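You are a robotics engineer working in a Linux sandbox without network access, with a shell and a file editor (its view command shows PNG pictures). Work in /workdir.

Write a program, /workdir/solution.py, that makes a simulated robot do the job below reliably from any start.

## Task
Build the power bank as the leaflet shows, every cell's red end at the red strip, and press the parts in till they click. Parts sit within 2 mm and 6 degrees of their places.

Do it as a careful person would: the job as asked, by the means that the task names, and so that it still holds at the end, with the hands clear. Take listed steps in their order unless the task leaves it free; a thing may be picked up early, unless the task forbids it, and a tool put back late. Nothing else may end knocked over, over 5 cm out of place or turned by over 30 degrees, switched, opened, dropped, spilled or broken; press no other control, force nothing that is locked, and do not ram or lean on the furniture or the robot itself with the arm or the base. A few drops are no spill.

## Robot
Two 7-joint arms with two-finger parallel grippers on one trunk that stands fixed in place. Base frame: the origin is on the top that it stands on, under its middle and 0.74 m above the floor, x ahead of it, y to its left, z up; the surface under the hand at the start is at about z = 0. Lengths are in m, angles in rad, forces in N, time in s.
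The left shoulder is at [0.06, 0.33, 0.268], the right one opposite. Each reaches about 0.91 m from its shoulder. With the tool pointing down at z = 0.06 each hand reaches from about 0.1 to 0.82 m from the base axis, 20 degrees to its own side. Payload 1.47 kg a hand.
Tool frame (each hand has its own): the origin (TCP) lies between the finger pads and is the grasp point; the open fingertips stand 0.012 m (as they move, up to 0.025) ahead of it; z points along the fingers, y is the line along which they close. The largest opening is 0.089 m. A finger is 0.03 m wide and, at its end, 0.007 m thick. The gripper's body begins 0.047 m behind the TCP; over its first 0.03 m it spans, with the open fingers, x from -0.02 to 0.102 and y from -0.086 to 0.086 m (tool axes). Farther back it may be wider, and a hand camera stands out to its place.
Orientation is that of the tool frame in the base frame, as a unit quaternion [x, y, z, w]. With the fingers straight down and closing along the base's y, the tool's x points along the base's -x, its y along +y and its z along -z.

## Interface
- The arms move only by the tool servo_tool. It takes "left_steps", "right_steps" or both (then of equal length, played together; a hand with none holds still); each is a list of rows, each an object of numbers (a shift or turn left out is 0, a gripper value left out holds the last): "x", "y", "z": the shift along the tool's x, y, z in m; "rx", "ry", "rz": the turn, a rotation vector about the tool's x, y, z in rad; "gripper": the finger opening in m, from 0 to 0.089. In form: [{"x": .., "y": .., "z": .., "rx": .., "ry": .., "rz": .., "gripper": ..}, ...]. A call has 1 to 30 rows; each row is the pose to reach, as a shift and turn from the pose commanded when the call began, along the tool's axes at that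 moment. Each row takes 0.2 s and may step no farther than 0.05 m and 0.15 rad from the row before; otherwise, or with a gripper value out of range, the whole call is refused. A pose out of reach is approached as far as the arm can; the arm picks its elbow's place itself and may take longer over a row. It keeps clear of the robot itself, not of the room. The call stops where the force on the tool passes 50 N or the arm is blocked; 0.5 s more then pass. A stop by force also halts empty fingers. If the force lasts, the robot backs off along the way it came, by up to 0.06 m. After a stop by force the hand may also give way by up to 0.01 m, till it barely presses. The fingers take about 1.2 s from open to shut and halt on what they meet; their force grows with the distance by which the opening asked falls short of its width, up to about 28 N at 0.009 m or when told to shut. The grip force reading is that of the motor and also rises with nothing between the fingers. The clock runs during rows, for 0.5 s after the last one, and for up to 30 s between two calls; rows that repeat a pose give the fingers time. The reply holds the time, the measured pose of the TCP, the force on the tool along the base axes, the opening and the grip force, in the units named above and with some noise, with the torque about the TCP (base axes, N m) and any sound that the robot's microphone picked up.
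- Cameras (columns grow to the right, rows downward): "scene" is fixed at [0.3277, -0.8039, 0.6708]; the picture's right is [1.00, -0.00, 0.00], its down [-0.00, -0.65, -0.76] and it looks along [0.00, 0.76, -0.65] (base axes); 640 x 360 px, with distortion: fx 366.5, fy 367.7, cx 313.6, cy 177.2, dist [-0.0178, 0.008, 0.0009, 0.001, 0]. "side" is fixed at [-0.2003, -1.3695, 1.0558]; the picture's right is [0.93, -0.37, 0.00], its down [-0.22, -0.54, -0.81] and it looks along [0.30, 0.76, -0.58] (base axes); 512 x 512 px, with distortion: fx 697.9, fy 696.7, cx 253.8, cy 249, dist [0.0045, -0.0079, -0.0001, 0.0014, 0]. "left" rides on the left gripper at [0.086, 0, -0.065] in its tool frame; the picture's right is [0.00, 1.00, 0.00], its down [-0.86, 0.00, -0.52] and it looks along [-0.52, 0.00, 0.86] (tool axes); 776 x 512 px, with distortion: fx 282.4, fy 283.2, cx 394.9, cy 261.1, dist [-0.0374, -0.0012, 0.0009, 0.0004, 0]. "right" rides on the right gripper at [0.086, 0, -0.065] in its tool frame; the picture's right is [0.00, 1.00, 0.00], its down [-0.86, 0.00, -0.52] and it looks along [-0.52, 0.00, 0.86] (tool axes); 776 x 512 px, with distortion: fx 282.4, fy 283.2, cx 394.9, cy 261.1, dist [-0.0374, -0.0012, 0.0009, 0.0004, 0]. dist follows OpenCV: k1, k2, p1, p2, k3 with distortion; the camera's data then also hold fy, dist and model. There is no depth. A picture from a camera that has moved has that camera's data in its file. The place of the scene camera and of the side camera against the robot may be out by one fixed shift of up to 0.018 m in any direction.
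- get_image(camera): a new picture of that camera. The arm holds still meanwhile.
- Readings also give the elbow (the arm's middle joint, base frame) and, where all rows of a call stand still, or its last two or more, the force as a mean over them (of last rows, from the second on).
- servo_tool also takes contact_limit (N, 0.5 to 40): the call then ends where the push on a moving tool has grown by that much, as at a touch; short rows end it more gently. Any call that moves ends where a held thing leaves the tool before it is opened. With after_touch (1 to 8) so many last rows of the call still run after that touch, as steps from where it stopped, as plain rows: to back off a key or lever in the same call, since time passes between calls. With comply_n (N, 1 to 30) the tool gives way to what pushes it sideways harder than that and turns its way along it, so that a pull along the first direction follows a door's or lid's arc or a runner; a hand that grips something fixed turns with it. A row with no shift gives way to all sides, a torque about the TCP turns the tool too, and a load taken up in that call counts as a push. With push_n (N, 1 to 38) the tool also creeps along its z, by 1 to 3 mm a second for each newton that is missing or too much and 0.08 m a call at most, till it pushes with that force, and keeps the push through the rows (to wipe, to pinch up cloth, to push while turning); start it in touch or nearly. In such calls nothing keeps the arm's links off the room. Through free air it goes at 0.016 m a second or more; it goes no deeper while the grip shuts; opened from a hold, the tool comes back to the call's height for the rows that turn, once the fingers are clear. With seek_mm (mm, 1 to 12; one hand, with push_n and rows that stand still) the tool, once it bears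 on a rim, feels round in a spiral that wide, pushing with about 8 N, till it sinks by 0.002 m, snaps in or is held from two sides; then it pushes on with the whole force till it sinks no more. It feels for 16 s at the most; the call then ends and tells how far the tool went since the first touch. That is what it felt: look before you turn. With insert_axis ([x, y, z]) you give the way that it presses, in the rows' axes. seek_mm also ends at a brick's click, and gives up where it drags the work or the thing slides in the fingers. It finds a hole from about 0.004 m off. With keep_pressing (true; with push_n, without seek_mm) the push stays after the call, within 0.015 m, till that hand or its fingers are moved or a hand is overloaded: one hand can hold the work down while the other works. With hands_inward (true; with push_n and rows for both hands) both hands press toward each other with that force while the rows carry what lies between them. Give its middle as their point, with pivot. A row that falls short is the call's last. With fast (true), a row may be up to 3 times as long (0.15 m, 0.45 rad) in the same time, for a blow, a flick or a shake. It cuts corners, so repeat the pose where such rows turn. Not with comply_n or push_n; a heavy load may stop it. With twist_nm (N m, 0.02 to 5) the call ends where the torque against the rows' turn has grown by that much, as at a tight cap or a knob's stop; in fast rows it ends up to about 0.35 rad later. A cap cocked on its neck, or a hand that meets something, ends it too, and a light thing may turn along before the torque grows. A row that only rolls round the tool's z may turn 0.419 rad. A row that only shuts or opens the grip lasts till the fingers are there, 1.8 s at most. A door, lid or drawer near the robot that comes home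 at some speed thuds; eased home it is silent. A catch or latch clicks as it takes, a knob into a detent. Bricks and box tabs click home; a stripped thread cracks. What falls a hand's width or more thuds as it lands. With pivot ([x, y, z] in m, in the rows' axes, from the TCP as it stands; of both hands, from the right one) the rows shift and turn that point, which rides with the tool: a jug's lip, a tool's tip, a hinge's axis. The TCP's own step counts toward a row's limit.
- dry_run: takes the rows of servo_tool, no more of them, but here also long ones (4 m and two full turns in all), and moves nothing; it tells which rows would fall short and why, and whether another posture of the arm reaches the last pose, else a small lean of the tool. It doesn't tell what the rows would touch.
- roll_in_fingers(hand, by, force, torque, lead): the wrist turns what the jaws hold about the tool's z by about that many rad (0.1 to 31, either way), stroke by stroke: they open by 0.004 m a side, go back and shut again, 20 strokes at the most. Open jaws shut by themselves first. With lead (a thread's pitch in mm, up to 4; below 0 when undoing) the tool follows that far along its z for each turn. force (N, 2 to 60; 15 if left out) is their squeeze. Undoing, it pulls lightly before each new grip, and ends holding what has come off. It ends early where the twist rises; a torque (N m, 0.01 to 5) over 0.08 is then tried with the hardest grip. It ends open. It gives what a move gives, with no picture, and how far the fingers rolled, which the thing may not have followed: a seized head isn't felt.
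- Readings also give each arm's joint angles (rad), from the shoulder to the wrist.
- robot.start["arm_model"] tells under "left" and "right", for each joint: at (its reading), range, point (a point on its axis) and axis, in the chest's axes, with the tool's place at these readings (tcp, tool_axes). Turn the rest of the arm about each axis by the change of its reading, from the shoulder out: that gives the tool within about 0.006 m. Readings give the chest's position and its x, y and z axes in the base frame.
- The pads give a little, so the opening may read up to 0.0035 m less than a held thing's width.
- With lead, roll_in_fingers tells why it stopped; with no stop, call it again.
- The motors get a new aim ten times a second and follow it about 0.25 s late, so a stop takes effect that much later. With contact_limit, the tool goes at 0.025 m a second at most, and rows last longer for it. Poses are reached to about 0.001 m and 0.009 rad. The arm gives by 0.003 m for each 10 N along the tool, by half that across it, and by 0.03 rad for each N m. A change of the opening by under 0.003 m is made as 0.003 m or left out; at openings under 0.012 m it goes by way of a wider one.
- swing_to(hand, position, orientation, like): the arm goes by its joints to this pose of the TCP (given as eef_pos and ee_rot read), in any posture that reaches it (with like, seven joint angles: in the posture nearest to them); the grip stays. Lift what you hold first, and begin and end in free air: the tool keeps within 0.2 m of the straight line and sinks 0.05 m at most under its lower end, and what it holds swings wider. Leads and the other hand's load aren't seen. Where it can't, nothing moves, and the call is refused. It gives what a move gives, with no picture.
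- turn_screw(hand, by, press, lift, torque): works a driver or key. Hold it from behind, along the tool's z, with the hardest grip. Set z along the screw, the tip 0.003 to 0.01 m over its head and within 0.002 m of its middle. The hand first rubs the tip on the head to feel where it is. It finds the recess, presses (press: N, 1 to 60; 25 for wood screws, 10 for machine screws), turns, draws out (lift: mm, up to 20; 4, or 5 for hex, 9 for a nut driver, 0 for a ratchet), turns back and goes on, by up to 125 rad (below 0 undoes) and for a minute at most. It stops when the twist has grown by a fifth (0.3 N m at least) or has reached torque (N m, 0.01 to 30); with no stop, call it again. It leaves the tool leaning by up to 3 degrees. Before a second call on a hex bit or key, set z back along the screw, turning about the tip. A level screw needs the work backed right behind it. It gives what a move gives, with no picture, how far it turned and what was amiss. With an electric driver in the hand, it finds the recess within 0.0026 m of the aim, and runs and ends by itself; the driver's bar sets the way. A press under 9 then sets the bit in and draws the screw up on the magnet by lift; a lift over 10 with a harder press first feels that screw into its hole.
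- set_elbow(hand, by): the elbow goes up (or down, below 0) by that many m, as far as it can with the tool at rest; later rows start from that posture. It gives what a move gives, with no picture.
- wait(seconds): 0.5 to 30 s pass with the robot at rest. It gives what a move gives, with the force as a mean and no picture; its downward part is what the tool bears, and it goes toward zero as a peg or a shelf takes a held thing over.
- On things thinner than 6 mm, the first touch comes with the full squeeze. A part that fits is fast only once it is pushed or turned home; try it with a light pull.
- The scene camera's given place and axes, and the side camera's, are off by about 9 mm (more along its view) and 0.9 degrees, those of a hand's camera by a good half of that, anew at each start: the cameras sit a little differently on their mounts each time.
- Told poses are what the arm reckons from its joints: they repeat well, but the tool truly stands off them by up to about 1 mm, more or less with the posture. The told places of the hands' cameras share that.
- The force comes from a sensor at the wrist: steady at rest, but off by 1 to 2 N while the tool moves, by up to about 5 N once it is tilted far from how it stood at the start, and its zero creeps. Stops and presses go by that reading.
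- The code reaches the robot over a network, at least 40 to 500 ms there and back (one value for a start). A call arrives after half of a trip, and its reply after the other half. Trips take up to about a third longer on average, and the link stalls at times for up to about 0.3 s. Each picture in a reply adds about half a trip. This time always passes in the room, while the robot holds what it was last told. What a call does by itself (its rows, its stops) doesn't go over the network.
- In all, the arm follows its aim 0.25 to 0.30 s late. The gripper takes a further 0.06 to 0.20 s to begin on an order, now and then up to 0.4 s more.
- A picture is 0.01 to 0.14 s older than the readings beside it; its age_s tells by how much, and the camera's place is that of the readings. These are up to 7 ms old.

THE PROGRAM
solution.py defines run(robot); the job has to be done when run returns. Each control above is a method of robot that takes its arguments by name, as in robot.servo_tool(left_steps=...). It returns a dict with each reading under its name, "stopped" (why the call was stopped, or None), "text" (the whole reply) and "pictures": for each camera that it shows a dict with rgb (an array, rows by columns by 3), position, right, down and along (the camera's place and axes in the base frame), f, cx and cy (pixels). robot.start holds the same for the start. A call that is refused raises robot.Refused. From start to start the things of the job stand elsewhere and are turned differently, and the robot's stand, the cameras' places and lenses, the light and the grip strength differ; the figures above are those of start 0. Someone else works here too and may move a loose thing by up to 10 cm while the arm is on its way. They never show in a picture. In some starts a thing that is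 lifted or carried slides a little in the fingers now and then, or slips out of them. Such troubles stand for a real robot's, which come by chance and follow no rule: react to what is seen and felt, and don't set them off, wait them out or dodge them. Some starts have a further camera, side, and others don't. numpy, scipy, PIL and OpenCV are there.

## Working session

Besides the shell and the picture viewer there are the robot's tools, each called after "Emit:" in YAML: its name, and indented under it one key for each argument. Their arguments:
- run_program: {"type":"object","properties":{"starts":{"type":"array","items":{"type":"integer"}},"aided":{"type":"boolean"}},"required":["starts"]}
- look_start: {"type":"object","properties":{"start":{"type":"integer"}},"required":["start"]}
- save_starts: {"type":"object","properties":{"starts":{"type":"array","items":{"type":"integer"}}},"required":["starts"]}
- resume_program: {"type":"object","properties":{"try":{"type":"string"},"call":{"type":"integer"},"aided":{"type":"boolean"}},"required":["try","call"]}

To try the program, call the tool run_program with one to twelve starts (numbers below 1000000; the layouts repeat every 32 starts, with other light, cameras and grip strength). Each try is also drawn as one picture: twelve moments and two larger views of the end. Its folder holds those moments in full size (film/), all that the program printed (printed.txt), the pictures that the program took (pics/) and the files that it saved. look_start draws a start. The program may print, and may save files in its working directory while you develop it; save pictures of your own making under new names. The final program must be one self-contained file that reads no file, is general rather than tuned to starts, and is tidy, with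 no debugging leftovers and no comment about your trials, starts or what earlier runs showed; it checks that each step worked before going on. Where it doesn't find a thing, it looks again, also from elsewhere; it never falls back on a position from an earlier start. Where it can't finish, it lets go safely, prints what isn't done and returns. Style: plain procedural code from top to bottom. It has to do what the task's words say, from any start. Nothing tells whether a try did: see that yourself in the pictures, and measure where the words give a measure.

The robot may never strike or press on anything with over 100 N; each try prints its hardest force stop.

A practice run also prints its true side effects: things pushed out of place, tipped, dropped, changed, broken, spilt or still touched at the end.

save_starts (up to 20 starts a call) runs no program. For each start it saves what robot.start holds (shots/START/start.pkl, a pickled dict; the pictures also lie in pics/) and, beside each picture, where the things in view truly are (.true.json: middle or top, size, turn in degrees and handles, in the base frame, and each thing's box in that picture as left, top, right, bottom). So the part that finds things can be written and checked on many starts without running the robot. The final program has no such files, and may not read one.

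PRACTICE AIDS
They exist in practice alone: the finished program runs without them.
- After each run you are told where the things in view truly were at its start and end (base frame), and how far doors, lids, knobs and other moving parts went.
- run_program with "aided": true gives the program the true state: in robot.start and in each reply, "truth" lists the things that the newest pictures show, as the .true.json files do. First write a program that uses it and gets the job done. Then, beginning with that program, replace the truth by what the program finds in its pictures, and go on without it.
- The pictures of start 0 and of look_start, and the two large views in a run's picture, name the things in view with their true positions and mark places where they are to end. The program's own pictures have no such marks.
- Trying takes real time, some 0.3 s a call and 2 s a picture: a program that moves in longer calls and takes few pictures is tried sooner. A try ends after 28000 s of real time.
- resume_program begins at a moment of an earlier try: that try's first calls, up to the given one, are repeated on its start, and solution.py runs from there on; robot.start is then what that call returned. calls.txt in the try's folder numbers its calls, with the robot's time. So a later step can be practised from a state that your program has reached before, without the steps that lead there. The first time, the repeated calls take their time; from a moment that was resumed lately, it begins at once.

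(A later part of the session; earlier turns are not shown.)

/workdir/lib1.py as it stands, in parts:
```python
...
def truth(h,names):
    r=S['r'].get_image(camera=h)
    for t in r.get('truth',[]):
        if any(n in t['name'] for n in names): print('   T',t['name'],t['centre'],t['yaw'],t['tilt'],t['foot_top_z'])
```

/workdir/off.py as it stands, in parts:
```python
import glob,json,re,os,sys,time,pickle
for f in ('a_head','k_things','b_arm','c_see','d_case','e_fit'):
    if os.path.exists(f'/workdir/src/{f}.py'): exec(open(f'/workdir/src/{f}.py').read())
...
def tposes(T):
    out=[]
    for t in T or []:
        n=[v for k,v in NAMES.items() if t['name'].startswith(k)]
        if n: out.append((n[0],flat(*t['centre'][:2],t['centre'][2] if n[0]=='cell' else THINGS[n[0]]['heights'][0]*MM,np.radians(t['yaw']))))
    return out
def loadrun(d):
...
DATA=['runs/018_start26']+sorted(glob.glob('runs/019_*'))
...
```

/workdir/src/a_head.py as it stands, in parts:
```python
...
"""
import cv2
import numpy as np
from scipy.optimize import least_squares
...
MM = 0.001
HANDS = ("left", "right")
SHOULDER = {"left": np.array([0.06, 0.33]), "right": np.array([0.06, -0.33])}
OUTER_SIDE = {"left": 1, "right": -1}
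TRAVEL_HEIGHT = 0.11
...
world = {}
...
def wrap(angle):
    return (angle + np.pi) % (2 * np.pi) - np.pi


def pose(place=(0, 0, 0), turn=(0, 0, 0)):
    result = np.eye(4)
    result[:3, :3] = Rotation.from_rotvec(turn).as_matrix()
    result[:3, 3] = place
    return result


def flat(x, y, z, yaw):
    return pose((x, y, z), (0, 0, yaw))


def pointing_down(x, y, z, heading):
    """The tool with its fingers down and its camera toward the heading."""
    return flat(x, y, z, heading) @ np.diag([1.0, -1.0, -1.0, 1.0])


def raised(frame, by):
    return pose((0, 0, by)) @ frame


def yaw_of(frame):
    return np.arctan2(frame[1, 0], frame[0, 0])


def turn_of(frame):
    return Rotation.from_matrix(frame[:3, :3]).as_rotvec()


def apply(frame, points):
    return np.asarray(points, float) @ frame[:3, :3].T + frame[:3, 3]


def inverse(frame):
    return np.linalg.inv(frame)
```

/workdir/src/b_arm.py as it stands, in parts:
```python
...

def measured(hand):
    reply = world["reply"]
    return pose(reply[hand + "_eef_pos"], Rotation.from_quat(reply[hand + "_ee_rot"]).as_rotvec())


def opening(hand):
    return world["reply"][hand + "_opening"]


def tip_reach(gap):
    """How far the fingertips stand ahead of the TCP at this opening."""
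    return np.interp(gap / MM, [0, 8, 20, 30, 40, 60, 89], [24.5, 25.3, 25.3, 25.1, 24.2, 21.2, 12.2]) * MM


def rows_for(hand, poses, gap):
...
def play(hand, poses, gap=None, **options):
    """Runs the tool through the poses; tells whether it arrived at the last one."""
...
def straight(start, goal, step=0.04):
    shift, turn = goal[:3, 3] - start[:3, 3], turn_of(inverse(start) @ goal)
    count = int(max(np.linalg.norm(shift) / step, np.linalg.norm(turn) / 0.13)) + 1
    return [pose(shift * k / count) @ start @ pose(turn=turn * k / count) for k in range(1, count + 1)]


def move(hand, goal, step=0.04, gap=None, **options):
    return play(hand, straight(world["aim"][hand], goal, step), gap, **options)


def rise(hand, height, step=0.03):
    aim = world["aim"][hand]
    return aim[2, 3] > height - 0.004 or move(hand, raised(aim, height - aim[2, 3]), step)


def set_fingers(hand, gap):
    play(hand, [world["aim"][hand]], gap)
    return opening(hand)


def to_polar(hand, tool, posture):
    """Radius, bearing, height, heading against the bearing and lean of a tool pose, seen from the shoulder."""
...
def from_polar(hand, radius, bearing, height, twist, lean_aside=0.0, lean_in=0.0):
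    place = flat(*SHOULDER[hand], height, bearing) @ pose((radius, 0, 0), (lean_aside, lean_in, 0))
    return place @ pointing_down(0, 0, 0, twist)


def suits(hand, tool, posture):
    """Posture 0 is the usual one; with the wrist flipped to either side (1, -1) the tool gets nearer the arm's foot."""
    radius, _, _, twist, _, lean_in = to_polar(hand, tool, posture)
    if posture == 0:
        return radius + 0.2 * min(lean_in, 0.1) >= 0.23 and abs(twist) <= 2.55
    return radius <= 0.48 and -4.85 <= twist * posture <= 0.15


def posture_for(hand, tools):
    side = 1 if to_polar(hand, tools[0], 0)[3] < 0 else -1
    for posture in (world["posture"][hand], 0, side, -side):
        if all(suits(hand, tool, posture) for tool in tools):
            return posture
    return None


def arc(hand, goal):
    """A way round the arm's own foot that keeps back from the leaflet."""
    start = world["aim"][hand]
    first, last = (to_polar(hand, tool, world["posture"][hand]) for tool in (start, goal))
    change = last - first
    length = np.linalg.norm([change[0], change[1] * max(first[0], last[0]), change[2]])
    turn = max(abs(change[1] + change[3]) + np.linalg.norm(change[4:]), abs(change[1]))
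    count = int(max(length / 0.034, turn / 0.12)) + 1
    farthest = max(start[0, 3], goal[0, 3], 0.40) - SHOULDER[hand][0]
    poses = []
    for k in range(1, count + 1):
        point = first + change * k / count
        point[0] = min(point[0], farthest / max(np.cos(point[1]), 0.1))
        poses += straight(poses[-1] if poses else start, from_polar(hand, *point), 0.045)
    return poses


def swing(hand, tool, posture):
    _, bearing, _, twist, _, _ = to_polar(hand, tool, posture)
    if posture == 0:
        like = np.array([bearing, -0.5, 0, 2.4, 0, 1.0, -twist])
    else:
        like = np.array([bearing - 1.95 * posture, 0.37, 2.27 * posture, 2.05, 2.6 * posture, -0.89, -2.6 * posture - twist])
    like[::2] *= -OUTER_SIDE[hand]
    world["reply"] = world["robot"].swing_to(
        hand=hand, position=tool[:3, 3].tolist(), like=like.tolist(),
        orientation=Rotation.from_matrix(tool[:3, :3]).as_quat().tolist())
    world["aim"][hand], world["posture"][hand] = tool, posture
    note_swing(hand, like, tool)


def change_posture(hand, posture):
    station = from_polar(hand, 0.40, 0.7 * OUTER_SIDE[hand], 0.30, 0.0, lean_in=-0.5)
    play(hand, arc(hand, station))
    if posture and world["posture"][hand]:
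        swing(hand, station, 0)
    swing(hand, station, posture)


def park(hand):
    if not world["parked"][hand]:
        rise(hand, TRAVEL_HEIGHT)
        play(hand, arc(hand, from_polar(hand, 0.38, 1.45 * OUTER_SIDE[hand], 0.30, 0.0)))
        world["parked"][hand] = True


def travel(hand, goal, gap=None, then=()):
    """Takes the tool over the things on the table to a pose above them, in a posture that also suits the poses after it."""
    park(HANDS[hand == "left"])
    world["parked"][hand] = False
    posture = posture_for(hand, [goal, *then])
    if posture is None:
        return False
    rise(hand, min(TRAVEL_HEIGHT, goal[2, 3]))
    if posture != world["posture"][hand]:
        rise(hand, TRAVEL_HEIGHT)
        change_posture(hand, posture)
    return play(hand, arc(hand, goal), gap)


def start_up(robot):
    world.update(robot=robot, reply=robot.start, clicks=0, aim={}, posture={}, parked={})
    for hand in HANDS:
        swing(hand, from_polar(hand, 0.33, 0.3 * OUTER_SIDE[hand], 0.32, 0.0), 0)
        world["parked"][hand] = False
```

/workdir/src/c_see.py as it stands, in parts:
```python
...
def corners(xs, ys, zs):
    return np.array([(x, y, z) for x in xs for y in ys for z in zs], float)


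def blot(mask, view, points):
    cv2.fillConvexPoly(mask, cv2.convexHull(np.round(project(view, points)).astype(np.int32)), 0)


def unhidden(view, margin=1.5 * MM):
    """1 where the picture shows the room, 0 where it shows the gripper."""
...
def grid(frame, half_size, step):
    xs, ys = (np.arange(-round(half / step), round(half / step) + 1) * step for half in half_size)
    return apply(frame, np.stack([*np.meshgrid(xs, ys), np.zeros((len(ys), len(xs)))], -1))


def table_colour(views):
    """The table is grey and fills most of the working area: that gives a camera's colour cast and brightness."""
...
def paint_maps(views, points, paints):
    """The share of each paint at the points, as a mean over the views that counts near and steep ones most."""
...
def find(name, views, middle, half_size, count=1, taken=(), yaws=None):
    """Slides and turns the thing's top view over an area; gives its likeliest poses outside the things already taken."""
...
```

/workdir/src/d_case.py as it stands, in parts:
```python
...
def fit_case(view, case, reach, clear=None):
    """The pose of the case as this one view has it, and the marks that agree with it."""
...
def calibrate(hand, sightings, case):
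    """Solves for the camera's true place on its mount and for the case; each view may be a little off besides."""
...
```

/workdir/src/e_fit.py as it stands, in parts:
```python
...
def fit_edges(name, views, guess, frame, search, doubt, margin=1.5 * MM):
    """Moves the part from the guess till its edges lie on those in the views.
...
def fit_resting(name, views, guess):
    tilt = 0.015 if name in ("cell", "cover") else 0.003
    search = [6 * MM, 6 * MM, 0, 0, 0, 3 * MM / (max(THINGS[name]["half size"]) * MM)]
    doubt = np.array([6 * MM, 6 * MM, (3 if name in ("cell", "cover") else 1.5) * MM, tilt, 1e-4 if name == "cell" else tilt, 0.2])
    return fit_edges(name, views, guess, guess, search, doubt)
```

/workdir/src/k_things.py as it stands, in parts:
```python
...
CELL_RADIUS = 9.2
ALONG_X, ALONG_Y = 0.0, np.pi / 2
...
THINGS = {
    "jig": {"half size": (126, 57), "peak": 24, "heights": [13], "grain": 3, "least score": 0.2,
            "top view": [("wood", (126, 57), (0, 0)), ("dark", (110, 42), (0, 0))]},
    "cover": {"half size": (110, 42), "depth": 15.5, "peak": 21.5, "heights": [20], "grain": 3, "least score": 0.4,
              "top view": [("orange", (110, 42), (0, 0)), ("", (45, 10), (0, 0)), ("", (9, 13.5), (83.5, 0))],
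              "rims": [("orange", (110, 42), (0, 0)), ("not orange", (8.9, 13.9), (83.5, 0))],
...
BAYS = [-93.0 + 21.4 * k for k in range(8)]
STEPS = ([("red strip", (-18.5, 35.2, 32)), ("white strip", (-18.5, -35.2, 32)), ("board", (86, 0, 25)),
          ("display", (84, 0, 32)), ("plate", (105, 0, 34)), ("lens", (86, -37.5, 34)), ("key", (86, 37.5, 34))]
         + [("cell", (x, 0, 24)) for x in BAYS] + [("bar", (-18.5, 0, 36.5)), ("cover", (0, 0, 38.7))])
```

```bash
cd /workdir; python3 - <<'E'
s=open('src/b_arm.py').read()
s=s.replace("[0, 8, 20, 30, 40, 60, 89], [24.5, 25.3, 25.3, 25.1, 24.2, 21.2, 12.2]","[0, 8, 20, 30, 40, 60, 75, 89], [24.5, 25.3, 25.3, 25.1, 24.2, 21.2, 17.2, 12.2]")
a=s.index('def arc(');b=s.index('def swing(')
s=s[:a]+'''def arc(hand, goal):
    """A way round the arm's own foot that keeps back from the leaflet while the tool turns."""
    start, front = world["aim"][hand], 0.40
    inner = [pose((min(front - tool[0, 3], 0), 0, 0)) @ tool for tool in (start, goal)]
    first, last = (to_polar(hand, tool, world["posture"][hand]) for tool in inner)
    change = last - first
    length = np.linalg.norm([change[0], change[1] * max(first[0], last[0]), change[2]])
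    turn = max(abs(change[1] + change[3]) + np.linalg.norm(change[4:]), abs(change[1]))
    count = int(max(length / 0.034, turn / 0.12)) + 1
    poses = straight(start, inner[0], 0.03)
    for k in range(1, count + 1):
        point = first + change * k / count
        point[0] = min(point[0], (front - SHOULDER[hand][0]) / max(np.cos(point[1]), 0.1))
        poses += straight(poses[-1], from_polar(hand, *point), 0.045)
    return poses + straight(poses[-1], goal, 0.03)


'''+s[b:]
s=s.replace("from_polar(hand, 0.38, 1.45 * OUTER_SIDE[hand], 0.30, 0.0)","from_polar(hand, 0.36, 1.45 * OUTER_SIDE[hand], 0.22, 0.0, lean_in=0.35)")
a=s.index('    rise(hand, min(TRAVEL_HEIGHT, goal[2, 3]))');b=s.index('def start_up(')
s=s[:a]+'''    rise(hand, min(TRAVEL_HEIGHT, goal[2, 3]))
    if posture != world["posture"][hand]:
        rise(hand, TRAVEL_HEIGHT)
        change_posture(hand, posture)
    elif distance(world["aim"][hand], goal) < 0.11:
        return move(hand, goal, 0.03, gap)
    return play(hand, arc(hand, goal), gap)


'''+s[b:]
s=s.replace('''    world.update(robot=robot, reply=robot.start, clicks=0, aim={}, posture={}, parked={})
''','''    world.update(robot=robot, reply=robot.start, clicks=0, aim={}, posture={}, parked={}, case={}, loose=[], built=[],
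                 mount={hand: np.zeros(6) for hand in HANDS})
''')
s=s.replace('''def move(hand,''','''def can_reach(hand, poses):
    return "every row is in reach" in world["robot"].dry_run(**rows_for(hand, poses, None))["text"]


def move(hand,''')
open('src/b_arm.py','w').write(s)
s=open('src/a_head.py').read()
s=s.rstrip()+'''


def distance(first, second):
    """How far apart two poses are; a turn counts as the way of a point 0.2 m from its axis."""
    return np.linalg.norm(np.r_[first[:3, 3] - second[:3, 3], 0.2 * turn_of(inverse(first) @ second)])


'''
open('src/a_head.py','w').write(s)
E
cat > src/f_look.py <<'E'
# ---------------------------------------------------------------- looking round

def survey(radius=0.33, height=0.32, bearings=(-1.1, -0.35, 0.4, 1.2)):
    views = []
    for hand in sorted(HANDS, key=world["parked"].get):
        for bearing in sorted(bearings, reverse=world["parked"][hand]):
            travel(hand, from_polar(hand, radius, bearing * OUTER_SIDE[hand], height, 0.0, lean_in=-0.1), 0.089)
            views.append(take_view(hand))
    world["survey"] = views


def look_at_case(hand, jig):
    """Views the case from all sides, which also calibrates this hand's camera; tells whether that worked."""
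    radius, bearing = to_polar(hand, pointing_down(*jig[:3, 3], 0), 0)[:2]
    sightings, case = [], None
    for twist, height in ((0.0, 0.2), (-2.3, 0.13), (-0.8, 0.11), (0.8, 0.13), (2.3, 0.11)):
        travel(hand, from_polar(hand, np.clip(radius, 0.26, 0.66), bearing, height, twist), 0.089)
        view = take_view(hand)
        if case is None:
            seen = find("jig", [view], jig[:2, 3], (0.03, 0.03), yaws=yaw_of(jig) + np.radians(np.arange(-6, 7)))
            guesses = [flat(*place[:2, 3], 0, yaw_of(place) + turn) for place in seen for turn in (0, np.pi)]
        else:
            guesses = [case]
        fits = [fit_case(view, fit_case(view, guess, 0.014)[0], 0.003) for guess in guesses]
        for place, numbers, pixels in sorted(fits, key=lambda fit: -len(fit[1]))[:1]:
            if len(numbers) >= 9:
                sightings.append((view, numbers, pixels))
                case = world["case"][hand] = calibrate(hand, sightings, place)
    note("case", hand, [len(s[1]) for s in sightings], None if case is None else np.r_[case[:2, 3] * 1000, np.degrees(yaw_of(case))])
    return len(sightings) >= 3


def find_case():
    for radius, height in ((0.33, 0.32), (0.30, 0.24)):
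        survey(radius, height)
        world["table colour"] = {hand: table_colour([view for view in world["survey"] if view["hand"] == hand]) for hand in HANDS}
        for jig in find("jig", world["survey"], (0.28, 0), (0.2, 0.5)):
            world["jig"] = ("jig", jig)
            if all([look_at_case(hand, jig) for hand in HANDS[::-1]]):
                world["jig"] = ("jig", raised(world["case"]["left"], jig[2, 3]))
                return True
    return False


def still_needed(name):
    return sum(part == name for part, _ in STEPS[len(world["built"]):])


def as_supplied(name, place):
    """Of a part that looks alike both ways round, takes the way that is nearer to the case's."""
    against = np.cos(yaw_of(place) - yaw_of(world["jig"][1])) < 0
    return place @ flat(0, 0, 0, np.pi) if THINGS[name].get("symmetric") and against else place


def find_loose_parts():
    world["loose"] = []
    for name in filter(still_needed, THINGS):
        found = find(name, world["survey"], (0.26, 0), (0.25, 0.8), still_needed(name), [world["jig"]] + world["loose"])
        world["loose"] += [(name, as_supplied(name, place)) for place in found]


def look_closely(name, views, middle):
    """Renews what is known of such parts round this point, and farther round if none is there; tells whether it saw one."""
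    for half in (0.035, 0.13):
        world["loose"] = [(other, place) for other, place in world["loose"]
                          if other != name or np.abs(place[:2, 3] - middle).max() > half - 0.005]
        count = max(still_needed(name) - sum(other == name for other, _ in world["loose"]), 1)
        fits = [fit_resting(name, views, place)
                for place in find(name, views, middle, (half, half), count, [world["jig"]] + world["loose"])]
        note_close(name, half, fits)
        found = [(name, as_supplied(name, place)) for place, support in fits if support > 0.55]
        world["loose"] += found
        if found:
            return True
    return False


E
cat > src/g_plan.py <<'E'
# ---------------------------------------------------------------- choosing a grasp

GRIPPER_BODY = np.r_[corners([0.105], (-0.03, 0.03), [-0.05]), corners((-0.02, 0.02), (-0.07, 0.07), [-0.047])]
FINGER_PLAY = 0.006


def fingertips(tool, gap):
    return apply(tool, corners((-0.015, 0.015), (-gap / 2 - 0.007, gap / 2 + 0.007), [tip_reach(gap)]))


def tip_offset(hand, tool):
    return apply(tool, (0, 0, 0.025))[:2] - SHOULDER[hand]


def least_radius(hand, tool):
    """About how near to the arm's foot the fingertips get with the tool turned like this."""
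    _, _, _, twist, _, lean_in = to_polar(hand, tool, 0)
    return 0.165 - 0.15 * lean_in + 0.03 * max(-np.cos(twist), 0)


def awkwardness(hand, tool, margin=0.0):
    """0 where the arm reaches the pose with ease, more where it may not, infinite where it is not to try."""
    radius = np.linalg.norm(tip_offset(hand, tool))
    short, body = least_radius(hand, tool) + margin - radius, apply(tool, GRIPPER_BODY)
    by_leaflet, by_trunk = body[:, 0].max() > 0.55, np.linalg.norm(body[:, :2], axis=1).min() < 0.06
    by_other_arm = np.linalg.norm(tool[:2, 3] - SHOULDER[other_hand(hand)]) < 0.19
    if short > 0.03 or radius > 0.715 or by_leaflet or by_trunk or by_other_arm or posture_for(hand, [tool]) is None:
        return np.inf
    return max(short, 0) / 0.01 + max(radius - 0.5, 0) / 0.1 + 0.2 * (not suits(hand, tool, 0))


def surface_points(name, place):
    thing = THINGS[name]
    points = grid(np.eye(4), np.multiply(thing["half size"], MM), min(4, *thing["half size"]) * MM).reshape(-1, 3)
    if name == "cell":
        points[:, 2] = np.sqrt(np.maximum((CELL_RADIUS * MM) ** 2 - points[:, 0] ** 2, 0))
    else:
        points[:, 2] = thing.get("peak", 0) * MM
    return apply(place, points)


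def clearance(tool, gap, points):
    """How far the points are from the room that the open fingers and the gripper's body sweep on their way in."""
    x, y, z = apply(inverse(tool), points).T
    behind = tip_reach(gap - 2 * FINGER_PLAY) - z
    fingers = np.max([np.abs(x) - 0.015, np.abs(y) - gap / 2 - 0.0075 - 0.15 * behind, -behind], axis=0)
    body = np.max([np.abs(x - 0.041) - 0.063, np.abs(y) - 0.07, z + 0.045], axis=0)
    return min(fingers.min(), body.min())


def ways_to_hold(name):
    """All the grasps to choose from, the plainest first: (drawback, grip, tool in the part's frame, spin round a cell's axis)."""
    ways = []
    for grip in THINGS[name]["grips"]:
        heading, width, depth, _, drawback = grip
        by_ends = name == "cell" and heading == ALONG_X
        slides = (0, -7, 7) if by_ends else (0, -12, 12, -22, 22) if name == "cell" else (0,)
        pitches = (0,) if by_ends or max(THINGS[name]["half size"]) > 40 else (0, -8, 8, -16, 16, -23, 23)
        spins = (0, -8, 8, -16, 16, -23, 23) if name == "cell" else (0,)
        for flip, slide, pitch, spin in itertools.product((0, np.pi), slides, pitches, spins):
            grasp = (pointing_down(0, 0, -depth * MM, heading + flip) @ pose((slide * MM, 0, 0), (0, np.radians(pitch), 0))
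                     @ pose((0, 0, -tip_reach(width * MM))))
            cost = drawback + (abs(pitch) + abs(spin)) / 12 + abs(slide) / 15
            ways.append((cost, grip, grasp, pose(turn=(0, np.radians(spin), 0))))
    return sorted(ways, key=lambda way: way[0])


def choose_grasp(name, seat, margin):
    """The best hand, part and grasp, such that the arm can both take the part and put it into its seat."""
    best, ways = {"cost": np.inf}, ways_to_hold(name)
    for part in [part for part in world["loose"] if part[0] == name]:
        place = flat(*part[1][:3, 3], yaw_of(part[1]))
        others = np.concatenate([surface_points(*other) for other in [world["jig"]] + world["loose"] if other is not part])
        others = np.r_[others[np.linalg.norm(others - place[:3, 3], axis=1) < 0.15], [(0, 0, -1)]]
        ground = place[2, 3] - THINGS[name]["depth"] * MM if name == "cell" else 0
        for (cost, grip, grasp, spin), hand in itertools.product(ways, HANDS):
            if cost >= best["cost"]:
                break
            tool, gap = place @ spin @ grasp, grip[1] * MM + 2 * FINGER_PLAY
            too_low = ground + MM - fingertips(tool, gap)[:, 2].min()
            if too_low > 2 * MM or np.linalg.norm(tip_offset(hand, tool)) > 0.72:
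                continue
            cost += awkwardness(hand, tool, margin) + 1.5 * max(2 - clearance(tool, gap, others) / MM, 0)
            cost += 0.3 * min(distance(world["aim"][hand], tool) / 0.15, 3)
            if cost < best["cost"]:
                placing = awkwardness(hand, world["case"][hand] @ seat @ grasp) if grip[3] is not None else np.inf
                if cost + min(placing, 6) < best["cost"]:
                    best = {"cost": cost + min(placing, 6), "hand": hand, "part": part, "grip": grip, "gap": gap,
                            "tool": raised(tool, max(too_low, 0)), "held": inverse(grasp), "direct": placing < 6}
    return best if best["cost"] < np.inf else None


def hover_over(hand, tool, back=0.085):
    """The pose from which the camera has the grasp in the middle of its picture, moved off the arm's foot if need be."""
    hover = tool @ pose((0, 0, -back))
    out = tip_offset(hand, hover)
    short = max(least_radius(hand, hover) + 0.02, 0.175) - np.linalg.norm(out)
    return pose(np.r_[out / np.linalg.norm(out) * max(short, 0), 0]) @ hover


def free_spot(plan):
    """A pose for setting the held part down on bare table, where it is easy to reach; or None."""
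    hand, step = plan["hand"], 0.006
    points = grid(flat(0.28, 0, 0, 0), (0.24, 0.42), step)
    bare = paint_maps(world["survey"], points, ["white"])[0] > 0.6
    for other, place in [world["jig"]] + world["loose"]:
        bare &= (np.abs(apply(inverse(place), points)[..., :2]) / MM > THINGS[other]["half size"]).any(-1)
    room = cv2.distanceTransform(np.pad(bare, 1).astype(np.uint8), cv2.DIST_L2, 5)[1:-1, 1:-1] * step
    name, best = plan["part"][0], (np.inf, None)
    wanted = max(THINGS[name]["half size"]) * MM + 0.025
    for point, space in zip(points[::4, ::4].reshape(-1, 3), room[::4, ::4].ravel()):
        for turn in (0, np.pi / 2, -np.pi / 2) if space > 0.04 and np.linalg.norm(point) > 0.17 else ():
            spot = flat(*point[:2], THINGS[name]["depth"] * MM, yaw_of(world["jig"][1]) + 0.95 * turn)
            cost = awkwardness(hand, spot @ inverse(plan["held"]), 0.06) + max(wanted - space, 0) / 0.01
            cost += 0.2 * abs(turn) + 3 * np.linalg.norm(point - world["jig"][1][:3, 3])
            if cost < best[0]:
                best = (cost, spot)
    return best[1]


E
cat > src/h_work.py <<'E'
# ---------------------------------------------------------------- handling a part

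def holding(plan):
    return abs(opening(plan["hand"]) - plan["grip"][1] * MM) < (2 if plan["grip"][1] < 6 else 3) * MM


def inspect(plan):
    """Looks at the chosen part from two places, the last one right over its grasp."""
    hand, (name, place) = plan["hand"], plan["part"]
    hover = hover_over(hand, plan["tool"], 0.12 if name == "cover" else 0.085)
    asides = [hover @ pose(shift) for shift in ((-0.07, 0, 0), (0, 0.06, 0), (0, -0.06, 0))]
    asides = [aside for aside in asides if awkwardness(hand, aside, 0.02) < 0.25 + awkwardness(hand, hover, 0.02)
              and posture_for(hand, [aside, hover, plan["tool"]]) is not None]
    views = []
    for spot in asides[:1] + [hover]:
        travel(hand, spot, max(plan["gap"], 0.06), then=[hover, plan["tool"]])
        views.append(take_view(hand))
    return look_closely(name, views, place[:2, 3])


def approach(plan):
    near = plan["tool"] @ pose((0, 0, -0.03))
    return straight(world["aim"][plan["hand"]], near, 0.02), straight(near, plan["tool"], 0.005)


def take(plan):
    """Closes the fingers on the part and lifts it; tells whether it is held."""
    hand, tool = plan["hand"], plan["tool"]
    down, last = approach(plan)
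    set_fingers(hand, plan["gap"])
    if play(hand, down):
        play(hand, last, contact_limit=5)
    short = apply(inverse(measured(hand)), tool[:3, 3])
    if np.linalg.norm(short) < 2.5 * MM:
        set_fingers(hand, 0)
        plan["held"] = pose(short * (1, 0, 1)) @ plan["held"]
    if not holding(plan):
        set_fingers(hand, plan["gap"])
    move(hand, raised(world["aim"][hand], 0.03), 0.006)
    move(hand, hover_over(hand, raised(tool, 0.03), 0.045), 0.02)
    return holding(plan)


def sight_over_seat(plan):
    """From one picture: where the case stands for this pose of the arm, and how the part lies in the fingers."""
    hand, name = plan["hand"], plan["part"][0]
    view = take_view(hand)
    tool, thing, clear = view["tool"], THINGS[name], unhidden(view)
    for other, place in [(name, tool @ plan["held"])] + [(other, world["case"][hand] @ seat) for other, seat in world["built"]]:
        (x, y), z = THINGS[other]["half size"], (THINGS[other].get("peak", 0) * (other == "cell"), -THINGS[other]["depth"])
        if other in ("cell", "bar", "cover") or place[2, 3] > 0.05:
            blot(clear, view, apply(place, corners((-x, x), (-y, y), z) * MM))
    case, numbers, _ = fit_case(view, world["case"][hand], 0.002, clear)
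    note_case(plan, case, numbers)
    if len(numbers) >= 2 and distance(case, world["case"][hand]) < 4 * MM:
        world["case"][hand] = flat(*case[:3, 3] * (1, 1, 0), yaw_of(case))
    lever = max(thing["half size"]) * MM
    place, support = fit_edges(name, [view], tool @ plan["held"], tool @ pose((0, 0, 0.022)),
                               [5 * MM, 0, 3 * MM, 0, 3 * MM / lever, 0], np.array([2 * MM, 0.3 * MM, MM, 0.003, 0.03, 0.003]), 0)
    note_held(plan, inverse(tool) @ place, support)


def put_in(plan, seat):
    """Lowers the held part into its seat and lets go; tells whether it went in."""
    hand, (name, _), (heading, width, _, rim, _) = plan["hand"], plan["part"], plan["grip"]
    seated = lambda: world["case"][hand] @ seat @ inverse(plan["held"])
    hover = raised(seated(), TRAVEL_HEIGHT - seated()[2, 3])
    aside = hover @ pose((0, 0.045 * (name == "cover"), 0))
    if not (travel(hand, aside, then=[hover, seated()]) and holding(plan)):
        return False
    sight_over_seat(plan)
    gap = width * MM + (0.007 if name in ("board", "display") else 0.01)
    if name == "cell" and heading == ALONG_Y and seat[0, 3] / MM not in np.array(BAYS[1:-1]):
        rim += 3.5
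    goal = raised(seated(), max(rim * MM - fingertips(seated(), gap)[:, 2].min(), 0.5 * MM))
    entry = raised(seated(), (40 + THINGS[name]["depth"]) * MM - seat[2, 3])
    entry = raised(entry, max(goal[2, 3] + 4 * MM - entry[2, 3], 0))
    move(hand, raised(entry, hover[2, 3] - entry[2, 3]), 0.02)
    for offset in ((0, 0), (1.3, 0), (-1.3, 0), (0, 1.2), (0, -1.2), (2.6, 0), (-2.6, 0), (4, 0), (-4, 0)):
        shift = pose(flat(0, 0, 0, yaw_of(goal))[:3, :2] @ offset * MM)
        if not (move(hand, shift @ entry, 0.015) and holding(plan)):
            return False
        note_truth(plan, "entry", seat)
        move(hand, shift @ goal, 0.003, contact_limit=4)
        above = measured(hand)[2, 3] - goal[2, 3]
        note_in(plan, offset, above)
        if above < 2.8 * MM:
            set_fingers(hand, gap)
            rise(hand, entry[2, 3] + 0.012, 0.008)
            return True
        rise(hand, entry[2, 3] + 0.002, 0.008)
    return False


def set_down(plan):
    """Sets the held part down on bare table; tells whether it did."""
    hand, spot = plan["hand"], free_spot(plan)
    if spot is None:
        return False
    goal = spot @ inverse(plan["held"])
    if not (travel(hand, raised(goal, TRAVEL_HEIGHT - goal[2, 3]), then=[goal]) and holding(plan)):
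        return False
    move(hand, raised(goal, 0.03), 0.02)
    move(hand, raised(goal, -0.004), 0.003, contact_limit=3)
    world["loose"].append((plan["part"][0], measured(hand) @ plan["held"]))
    set_fingers(hand, plan["gap"])
    rise(hand, TRAVEL_HEIGHT, 0.015)
    return True


def press_home(hand, name, seat, clicks_before):
    """Feels with shut fingers whether the part is down in its seat, and presses it till it clicks."""
    thing = THINGS[name]
    top = apply(world["case"][hand] @ seat, (0, 0, thing.get("peak", 0) * MM + tip_reach(0)))
    heading = yaw_of(world["case"][hand]) + (ALONG_Y if name in ("cell", "plate") else ALONG_X)
    tool = min((pointing_down(*top, heading + flip) for flip in (0, np.pi)),
               key=lambda tool: awkwardness(hand, tool) + distance(tool, world["aim"][hand]))
    above = raised(tool, 0.035)
    travel(hand, above, then=[tool])
    set_fingers(hand, 0)
    move(hand, raised(tool, 0.012), 0.015)
    touched = not move(hand, raised(tool, -0.005), 0.002, contact_limit=3)
    proud = measured(hand)[2, 3] - tool[2, 3]
    force = 0
    if touched and proud < 4 * MM:
        for force in (14, 22, 30) if thing.get("clicks") else (10,):
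            play(hand, [world["aim"][hand]] * 3, push_n=force)
            if world["clicks"] > clicks_before:
                break
    note("  press", name, touched, "proud %.1f" % (proud / MM), "then %.1f" % ((measured(hand)[2, 3] - tool[2, 3]) / MM), "F", force, "clicks", world["clicks"] - clicks_before)
    move(hand, raised(tool, max(TRAVEL_HEIGHT - tool[2, 3], 0.04)), 0.02)
    note_after(hand, name, seat)
    return world["clicks"] > clicks_before if thing.get("clicks") else touched and abs(proud) < 2.5 * MM


# ---------------------------------------------------------------- the job

def build_in(name, seat):
    """Finds such a part, puts it into the seat and presses it home; tells whether that worked."""
    margin, searches, inspected = 0.0, 0, False
    for _ in range(14):
        plan = choose_grasp(name, seat, margin)
        note_plan(name, plan)
        if plan is None:
            if searches == 3:
                return False
            survey(*[(0.33, 0.32), (0.30, 0.22), (0.38, 0.26)][searches])
            find_loose_parts()
            margin, searches, inspected = 0.0, searches + 1, False
            continue
        hand = plan["hand"]
        hover = hover_over(hand, plan["tool"], 0.12 if name == "cover" else 0.085)
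        if not inspected or distance(hover, world["aim"][hand]) > 0.035 or not suits(hand, plan["tool"], world["posture"][hand]):
            inspected = inspect(plan)
            continue
        inspected = False
        if not can_reach(hand, sum(approach(plan), [])):
            margin += 0.008
            note("  no reach")
            continue
        world["loose"] = [part for part in world["loose"] if part is not plan["part"]]
        clicks = world["clicks"]
        if take(plan):
            if plan["direct"] and put_in(plan, seat):
                return press_home(hand, name, seat, clicks)
            if holding(plan) and set_down(plan):
                margin = 0.0
                continue
        note("  lost", opening(hand))
        rise(hand, TRAVEL_HEIGHT)
        world["loose"] = []
    return False


def run(robot):
    start_up(robot)
    if not find_case():
        print("Not done: I could not find the case.")
        return
    find_loose_parts()
    for name, place in STEPS:
        seat = pose(np.multiply(place, MM))
        if not build_in(name, seat):
            print("Not done: the", name, "and the steps after it.")
            break
        world["built"].append((name, seat))
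    for hand in HANDS:
        park(hand)
E
python3 - <<'E'
s=open('/workdir/src/a_head.py').read()
s=s.replace("import cv2\n","import itertools\n\nimport cv2\n")
open('/workdir/src/a_head.py','w').write(s)
s=open('/workdir/src/b_arm.py').read()
s=s.replace('def measured(hand):','def other_hand(hand):\n    return HANDS[hand == "left"]\n\n\ndef measured(hand):').replace('park(HANDS[hand == "left"])','park(other_hand(hand))')
open('/workdir/src/b_arm.py','w').write(s)
s=open('/workdir/src/h_work.py').read()
s=s.replace("seat[0, 3] / MM not in np.array(BAYS[1:-1])","not BAYS[0] + 10 < seat[0, 3] / MM < BAYS[-1] - 10")
open('/workdir/src/h_work.py','w').write(s)
E
cat > src/y_dbg.py <<'E'


np.set_printoptions(precision=1, suppress=True, linewidth=220)
import pickle
def extra(r): return ' | '.join(l for l in r['text'].split('\n') if l.strip() and not any(l.startswith(k) for k in ('left_','right_','chest','clock','truth','left joints','right joints','stopped in row')))[:260]
def log(*a):
    with open('log.txt','a') as f: print(*a,file=f)
def note(*a):
    log(*a)
    with open('notes.txt','a') as f: print(*a,file=f)
def six(T): return np.r_[T[:3,3]*1000,np.degrees(turn_of(T))]
CALLS=[0]
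def note_move(hand, miss, r, options):
    e=extra(r)
    log(' mv',CALLS[0],hand[0],'t%.0f'%r['clock'],'at',np.array(r[hand+'_eef_pos'])*1000,'miss',miss*1000,'F',np.array(r[hand+'_wrist_force']),'op %.1f'%(r[hand+'_opening']*1000),options or '','STOP' if r['stopped'] else '',e)
    if 'out of reach' in e or (r['stopped'] and not options) or ('heard' in e and 'snap' not in e): note('!!',CALLS[0],hand,e[:150],r['stopped'])
def note_swing(hand, like, tool):
    r=world['reply'];log(' swing',CALLS[0],hand[0],'t%.0f'%r['clock'],np.round(r[hand+'_joint angles'],2).tolist(),(measured(hand)[:3,3]-tool[:3,3])*1000,extra(r))
def note_fit(*a): pass
def note_score(name,s,P): log('  found',name,'%.2f'%s,P[:3,3]*1000,'%.0f'%np.degrees(yaw_of(P)))
NAMES={'red c':'red strip','white c':'white strip','blue':'board','charge':'display','orange':'plate','white t':'lens','purple':'key','green':'cell','yellow':'bar'}
def true_of(name,near):
    T=[t for t in TRUTH[0] or [] if any(t['name'].startswith(k) and v==name for k,v in NAMES.items())]
    return min(T,key=lambda t:np.linalg.norm(np.array(t['centre'])-near)) if T else None
def versus(name,P):
    t=true_of(name,P[:3,3])
    if t is None: return ''
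    c=np.array(t['centre'])+(0,0,0 if name=='cell' else THINGS[name]['depth']*MM/2)
    return 'true %s %.0f tilt %s'%(apply(inverse(P),c)*1000,np.degrees(wrap(2*(np.radians(t['yaw'])-yaw_of(P)))/2),t.get('tilt') if name!='cell' else '')
def note_close(name,half,fits): note('  close',half,*['%s %.0f s%.2f %s;'%(P[:3,3]*1000,np.degrees(yaw_of(P)),s,versus(name,P)) for P,s in fits])
LASTPLAN=[None]
def note_plan(name,p):
    TAG[0]=name
    if p is None: return note('plan',name,None)
    pol=to_polar(p['hand'],p['tool'],0)
    note('plan',name,'call',CALLS[0],'t%.0f'%world['reply']['clock'],p['hand'],'cost %.1f'%p['cost'],'w',p['grip'][1],'' if p['direct'] else 'FETCH',p['part'][1][:3,3]*1000,'r%.0f tw%.1f lean %.2f %.2f'%(np.linalg.norm(tip_offset(p['hand'],p['tool']))*1000,pol[3],pol[4],pol[5]))
    LASTPLAN[0]=p
def note_case(p,case,numbers): note('  case',len(numbers),six(inverse(world['case'][p['hand']])@case)[[0,1,2,5]],'view',len(_VIEWS)-1)
def note_held(p,held,s): note('  held',six(inverse(p['held'])@held),'s%.2f'%s,'op %.1f'%(opening(p['hand'])*1000),versus(p['part'][0],measured(p['hand'])@p['held']))
def note_truth(p,tag,seat): pass
def note_in(p,offset,above): note('  in',offset,'above %.1f'%(above*1000))
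def note_after(hand,name,seat):
    TAG[0]='after '+name;take_view(hand);note('  after',versus(name,world['case'][hand]@seat))
_VIEWS=[];_take=take_view;TAG=['']
def take_view(hand):
    v=_take(hand);d={k:x for k,x in v.items() if k!='rgb'};d['tag']=TAG[0];d['truth']=TRUTH[0];d['mount']=world['mount'][hand].copy();d['call']=CALLS[0]
    d['case']=dict(world['case']);d['plan']=dict(LASTPLAN[0] or {});d['built']=list(world['built']);d['loose']=list(world['loose'])
    _VIEWS.append(d);pickle.dump(_VIEWS,open('views.pkl','wb'));log(' view',len(_VIEWS)-1,hand,TAG[0]);return v
TRUTH=[None];_start=start_up
class _Spy:
    def __init__(s,r): s.r=r
    def __getattr__(s,k):
        if k!='start': CALLS[0]+=1
        return getattr(s.r,k)
    def get_image(s,**k):
        CALLS[0]+=1;r=s.r.get_image(**k);TRUTH[0]=r.get('truth');return r
def start_up(robot): _start(_Spy(robot))
E
cat > mkd.sh <<'E'
#!/bin/bash
/workdir/mk.sh a_head.py k_things.py b_arm.py c_see.py d_case.py e_fit.py f_look.py g_plan.py h_work.py y_dbg.py "$@"
E
chmod +x mkd.sh; rm src/f_plan.py; ./mkd.sh
sed -i "s/'e_fit'):/'e_fit','f_look','g_plan','h_work'):/" off.py
cat > t8.py <<'E'
from off import *
import time
world.update(aim={h:from_polar(h,.33,0,.3,0) for h in HANDS},posture={h:0 for h in HANDS})
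for d in DATA:
    V=loadrun(d);s=int(d.split('start')[1]);world['jig']=('jig',raised(world['case']['left'],.013));world['built']=[];world['survey']=V[:8]
    world['loose']=[(n,as_supplied(n,P)) for n,P in tposes(truth(s))];o='';t=time.process_time()
    for n,pl in STEPS[:-1]:
        p=choose_grasp(n,pose(np.multiply(pl,MM)),0)
        if p is None: o+=' %s:NONE'%n;continue
        world['loose']=[q for q in world['loose'] if q is not p['part']]
        pol=to_polar(p['hand'],p['tool'],0)
        if p['cost']>1.7: o+=' [%s %s %.1f w%d r%d l%.2f%s]'%(n,p['hand'][0],p['cost'],p['grip'][1],np.linalg.norm(tip_offset(p['hand'],p['tool']))*1000,pol[5],'' if p['direct'] else ' F%s'%(free_spot(p)[:2,3]*1000))
    print(s,'%.0fs'%(time.process_time()-t),o)
E
export OMP_NUM_THREADS=1 OPENBLAS_NUM_THREADS=1; time python3 t8.py
```

```text
1076 ../solution.py
26 1s  [plate r 2.2 w3 r137 l0.26] [lens r 3.2 w20 r133 l0.26] [key r 3.4 w20 r121 l0.28] [cell l 2.7 w18 r131 l0.27]
0 1s  [cell l 2.8 w18 r137 l0.14]
1 0s 
13 1s  [cell l 3.0 w65 r113 l0.40]
15 1s  [display r 2.5 w28 r143 l0.14] [lens r 3.2 w20 r129 l0.28] [key r 3.2 w20 r132 l0.27] [cell l 2.0 w18 r152 l0.14]
20 1s  [red strip r 1.7 w4 r584 l0.00] [cell r 1.7 w65 r163 l0.00]
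23 1s  [cell r 2.1 w65 r601 l0.00] [cell r 2.5 w65 r148 l0.11]
24 1s  red strip:NONE [cell l 2.3 w18 r142 l0.14] [cell l 2.4 w65 r124 l0.27]
30 2s  [board r 3.4 w39 r142 l0.00] [display r 2.9 w28 r147 l0.00] [cell l 3.3 w18 r127 l0.27] [cell l 3.3 w65 r125 l0.24]
5 1s  [cell l 3.0 w65 r112 l0.39]
8 1s 
9 2s  [cell l 2.9 w18 r171 l0.00] [cell l 3.4 w65 r153 l0.09]
real	0m19.658s
user	0m18.277s
sys	0m0.453s
```

Emit:
run_program:
  starts: [7]
  aided: true

```text
start 7: the program crashed; ended at 183 s after 87 calls; force stops 0; side effects: pb plus is still touched; picture: runs/021_start7/film.png
truly, at the start (base frame, m): red contact strip middle [0.476, 0.271, 0.013], turned -90.0 degrees; white contact strip middle [0.436, 0.271, 0.013], turned -90.0 degrees; orange port plate middle [0.281, -0.428, 0.014], turned -98.0 degrees; white torch lens middle [0.288, -0.323, 0.014], turned -98.0 degrees; purple key panel middle [0.281, -0.374, 0.014], turned -98.0 degrees; green round cell middle [0.212, 0.328, 0.009], turned 63.0 degrees; green round cell middle [0.222, 0.299, 0.011], turned -98.0 degrees; green round cell middle [0.334, 0.295, 0.016], turned -109.0 degrees; green round cell middle [0.397, 0.253, 0.013], turned -172.0 degrees; green round cell middle [0.318, 0.253, 0.014], turned 90.0 degrees; green round cell middle [0.292, 0.173, 0.015], turned -116.0 degrees; green round cell middle [0.203, 0.197, 0.009], turned 123.0 degrees; green round cell middle [0.228, 0.065, 0.009], turned -59.0 degrees; blue socket board middle [0.303, -0.219, 0.02], turned -98.0 degrees; charge display middle [0.295, -0.273, 0.014], turned -98.0 degrees; yellow cell bar middle [0.352, -0.327, 0.016], turned -98.0 degrees
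truly, at the end (base frame, m): red contact strip middle [0.374, 0.596, 0.274], turned -140.0 degrees; white contact strip middle [0.436, 0.271, 0.013], turned -90.0 degrees; orange port plate middle [0.281, -0.428, 0.014], turned -98.0 degrees; white torch lens middle [0.288, -0.323, 0.014], turned -98.0 degrees; purple key panel middle [0.281, -0.374, 0.014], turned -98.0 degrees; green round cell middle [0.212, 0.328, 0.009], turned 63.0 degrees; green round cell middle [0.222, 0.299, 0.011], turned -98.0 degrees; green round cell middle [0.334, 0.295, 0.016], turned -109.0 degrees; green round cell middle [0.398, 0.253, 0.013], turned -172.0 degrees; green round cell middle [0.318, 0.253, 0.014], turned 90.0 degrees; green round cell middle [0.292, 0.173, 0.015], turned -116.0 degrees; green round cell middle [0.203, 0.197, 0.009], turned 123.0 degrees; green round cell middle [0.228, 0.065, 0.009], turned -59.0 degrees; blue socket board middle [0.303, -0.219, 0.02], turned -98.0 degrees; charge display middle [0.295, -0.273, 0.014], turned -98.0 degrees; yellow cell bar middle [0.352, -0.327, 0.016], turned -98.0 degrees
Traceback (most recent call last):
  File "solution.py", line 1014, in run
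    if not build_in(name, seat):
           ~~~~~~~~^^^^^^^^^^^^
  File "solution.py", line 997, in build_in
    if holding(plan) and set_down(plan):
                         ~~~~~~~~^^^^^^
  File "solution.py", line 932, in set_down
    if not (travel(hand, raised(goal, TRAVEL_HEIGHT - goal[2, 3]), then=[goal]) and holding(plan)):
            ~~~~~~^^^^^^^^^^^^^^^^^^^^^^^^^^^^^^^^^^^^^^^^^^^^^^^^^^^^^^^^^^^^^
  File "solution.py", line 293, in travel
    change_posture(hand, posture)
    ~~~~~~~~~~~~~~^^^^^^^^^^^^^^^
  File "solution.py", line 273, in change_posture
    swing(hand, station, posture)
    ~~~~~^^^^^^^^^^^^^^^^^^^^^^^^
  File "solution.py", line 261, in swing
    world["reply"] = world["robot"].swing_to(
                     ~~~~~~~~~~~~~~~~~~~~~~~^
Refused: it found no way there; nothing moved
```

```bash
cd /workdir/runs/021_start7; cat notes.txt; grep -n "plan red" log.txt | head -1; tail -32 log.txt | cut -c1-220; grep found log.txt | cut -c1-70 | head -30
```

```text
case right [20, 18, 18, 18, 18] [320.3 -20.8 -90.1]
case left [20, 18, 14, 18, 18] [320.4 -19.4 -90.4]
plan red strip call 43 t94 left cost 0.7 w 4  [476. 272.  21.] r420 tw1.7 lean 0.00 0.00
  close 0.035 [477.  272.6  21.8] 90 s0.97 true [-1.6  1.  -0.3] -0 tilt 0;
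plan red strip call 47 t129 left cost 0.2 w 4  [477.  272.6  21.8] r421 tw1.7 lean 0.00 0.00
  case 13 [-0.  0.  0.  0.] view 20
  held [ 0.3  0.2 -0.  -0.   0.9 -0.4] s0.92 op 4.0 true [ 1.2 -0.5 -1.2] -0 tilt 1
  in (0, 0) above 10.8
  in (1.3, 0) above 6.6
  in (-1.3, 0) above 8.3
  in (0, 1.2) above 11.1
  in (0, -1.2) above 11.7
  in (2.6, 0) above 11.5
  in (-2.6, 0) above 7.9
  in (4, 0) above 11.4
  in (-4, 0) above 8.1
66:plan red strip call 43 t94 left cost 0.7 w 4  [476. 272.  21.] r420 tw1.7 lean 0.00 0.00
  in (1.3, 0) above 6.6
 mv 63 l t151 at [355.7   0.1  78.2] miss [-0.  -0.3  0.4  0.3 -2.5 -0.7] F [ 0.2  0.2 -0.6] op 4.0   
 mv 64 l t152 at [355.3  -2.   76.1] miss [-0.4  0.2  0.3 -0.  -2.8 -0.6] F [ 0.2  0.3 -0.3] op 4.0   
 mv 65 l t154 at [355.5  -1.9  64.1] miss [-0.2  0.3  8.3 -1.4 -1.4  0.9] F [0.  0.2 0.2] op 4.0 {'contact_limit': 4} STOP 
  in (-1.3, 0) above 8.3
 mv 66 l t155 at [355.3  -2.3  77.6] miss [-0.4 -0.1 -0.2  0.3 -2.5 -0.7] F [ 0.2  0.2 -0.4] op 4.0   
 mv 67 l t156 at [354.7  -0.   75.5] miss [ 0.2  0.9 -0.3 -0.  -2.8 -0.6] F [ 0.3  0.3 -0.2] op 4.0   
 mv 68 l t157 at [355.   -0.9  66.9] miss [ 0.5  0.  11.1 -0.  -2.8 -0.6] F [ 0.1  0.1 -0.2] op 4.0 {'contact_limit': 4} STOP 
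  in (0, 1.2) above 11.1
 mv 69 l t158 at [354.7  -0.9  78.2] miss [ 0.1  0.   0.4  0.   6.2 -0.4] F [ 0.5  0.1 -0.3] op 4.0   
 mv 70 l t159 at [356.9  -1.1  75.9] miss [-0.  -0.2  0.1  1.4  7.1  0.9] F [ 0.3  0.  -0.3] op 4.0   
 mv 71 l t161 at [356.9  -0.9  67.5] miss [-0.   0.  11.7  1.4 -1.4  0.9] F [-0.1  0.   0.8] op 4.0 {'contact_limit': 4} STOP 
  in (0, -1.2) above 11.7
 mv 72 l t162 at [356.6  -0.7  77.6] miss [-0.3  0.2 -0.2  1.1 -1.1  0.7] F [ 0.2  0.  -0.4] op 4.0   
 mv 73 l t163 at [355.8   1.6  75.4] miss [ 0.  -0.1 -0.4 -0.  -0.   0.9] F [ 0.2 -0.1 -0.1] op 4.0   
 mv 74 l t164 at [356.2   1.6  67.3] miss [ 0.4 -0.1 11.5  1.4 -1.4  0.9] F [0.1 0.  0.6] op 4.0 {'contact_limit': 4} STOP 
  in (2.6, 0) above 11.5
 mv 75 l t165 at [356.    1.6  77.7] miss [ 0.1 -0.1 -0.1  1.1 -1.1  0.7] F [ 0.3  0.2 -0.4] op 4.0   
 mv 76 l t166 at [355.5  -3.3  75.6] miss [-0.2  0.2 -0.2  1.4 -1.4  0.9] F [ 0.3  0.3 -0.1] op 4.0   
 mv 77 l t168 at [355.7  -3.8  63.7] miss [-0.  -0.3  7.9 -1.4 -1.4  0.9] F [ 0.2 -0.1  0.4] op 4.0 {'contact_limit': 4} STOP 
  in (-2.6, 0) above 7.9
 mv 78 l t169 at [355.2  -3.2  78.4] miss [-0.5  0.4  0.6  0.3 -2.5  0.7] F [ 0.5  0.1 -0.6] op 4.0   
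 mv 79 l t170 at [355.8   3.2  75.7] miss [ 0.   0.1 -0.1 -0.  -0.   0.9] F [ 0.1  0.2 -0.4] op 4.0   
 mv 80 l t172 at [356.1   2.6  67.2] miss [ 0.3 -0.5 11.4  1.4 -1.4  0.9] F [0.3 0.3 0.6] op 4.0 {'contact_limit': 4} STOP 
  in (4, 0) above 11.4
 mv 81 l t173 at [356.3   2.7  78.9] miss [ 0.5 -0.3  1.1 -0.3  5.9  0.7] F [ 0.6 -0.2 -0.5] op 4.0   
 mv 82 l t174 at [354.8  -4.6  75.5] miss [-0.9  0.3 -0.3  0.   5.7 -0.6] F [ 0.2 -0.1 -0.1] op 4.0   
 mv 83 l t175 at [355.7  -5.1  63.9] miss [-0.  -0.2  8.1 -1.4  4.2  0.9] F [0.2 0.2 0.5] op 4.0 {'contact_limit': 4} STOP 
  in (-4, 0) above 8.1
 mv 84 l t176 at [355.7  -4.8  77.9] miss [-0.   0.2  0.1 -2.5  4.8 -0.7] F [ 0.1 -0.1 -0.1] op 4.0   
 mv 85 l t178 at [355.5  -4.8 110. ] miss [-0.2  0.1  0.  -0.6  2.4 -0.6] F [ 0.2 -0.2 -0.2] op 4.0   
 mv 86 l t183 at [365.4 588.7 300.5] miss [-0.5  1.   0.5  0.1 -1.8  4. ] F [ 0.2  0.2 -0.2] op 4.0   
  found jig 0.63 [316. -18.  13.] 90
  found jig 0.72 [313. -21.  13.] 89
  found jig 0.64 [319. -18.  13.] 89
  found cover 0.75 [ 446. -342.   20.] -99
  found bar 0.80 [ 352.5 -330.    17. ] 81
  found cell 0.71 [230.  64.  12.] -57
  found cell 0.71 [292. 174.  12.] -115
  found cell 0.69 [222. 300.  12.] -98
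  found cell 0.67 [334. 296.  12.] -110
  found cell 0.66 [206. 196.  12.] 123
  found cell 0.63 [398. 254.  12.] -172
  found cell 0.62 [214. 330.  12.] -115
  found cell 0.62 [318. 254.  12.] 90
  found red strip 0.52 [476. 272.  21.] 90
  found plate 0.44 [ 282. -428.   23.] 81
  found key 0.68 [ 284. -375.   23.] 84
  found board 0.57 [ 303.5 -219.    22. ] -97
  found display 0.63 [ 299.  -274.5   18. ] -95
  found white strip 0.52 [438. 270.  21.] 90
  found lens 0.75 [ 290. -324.   23.] 84
  found red strip 0.65 [478. 272.  21.] 90
```

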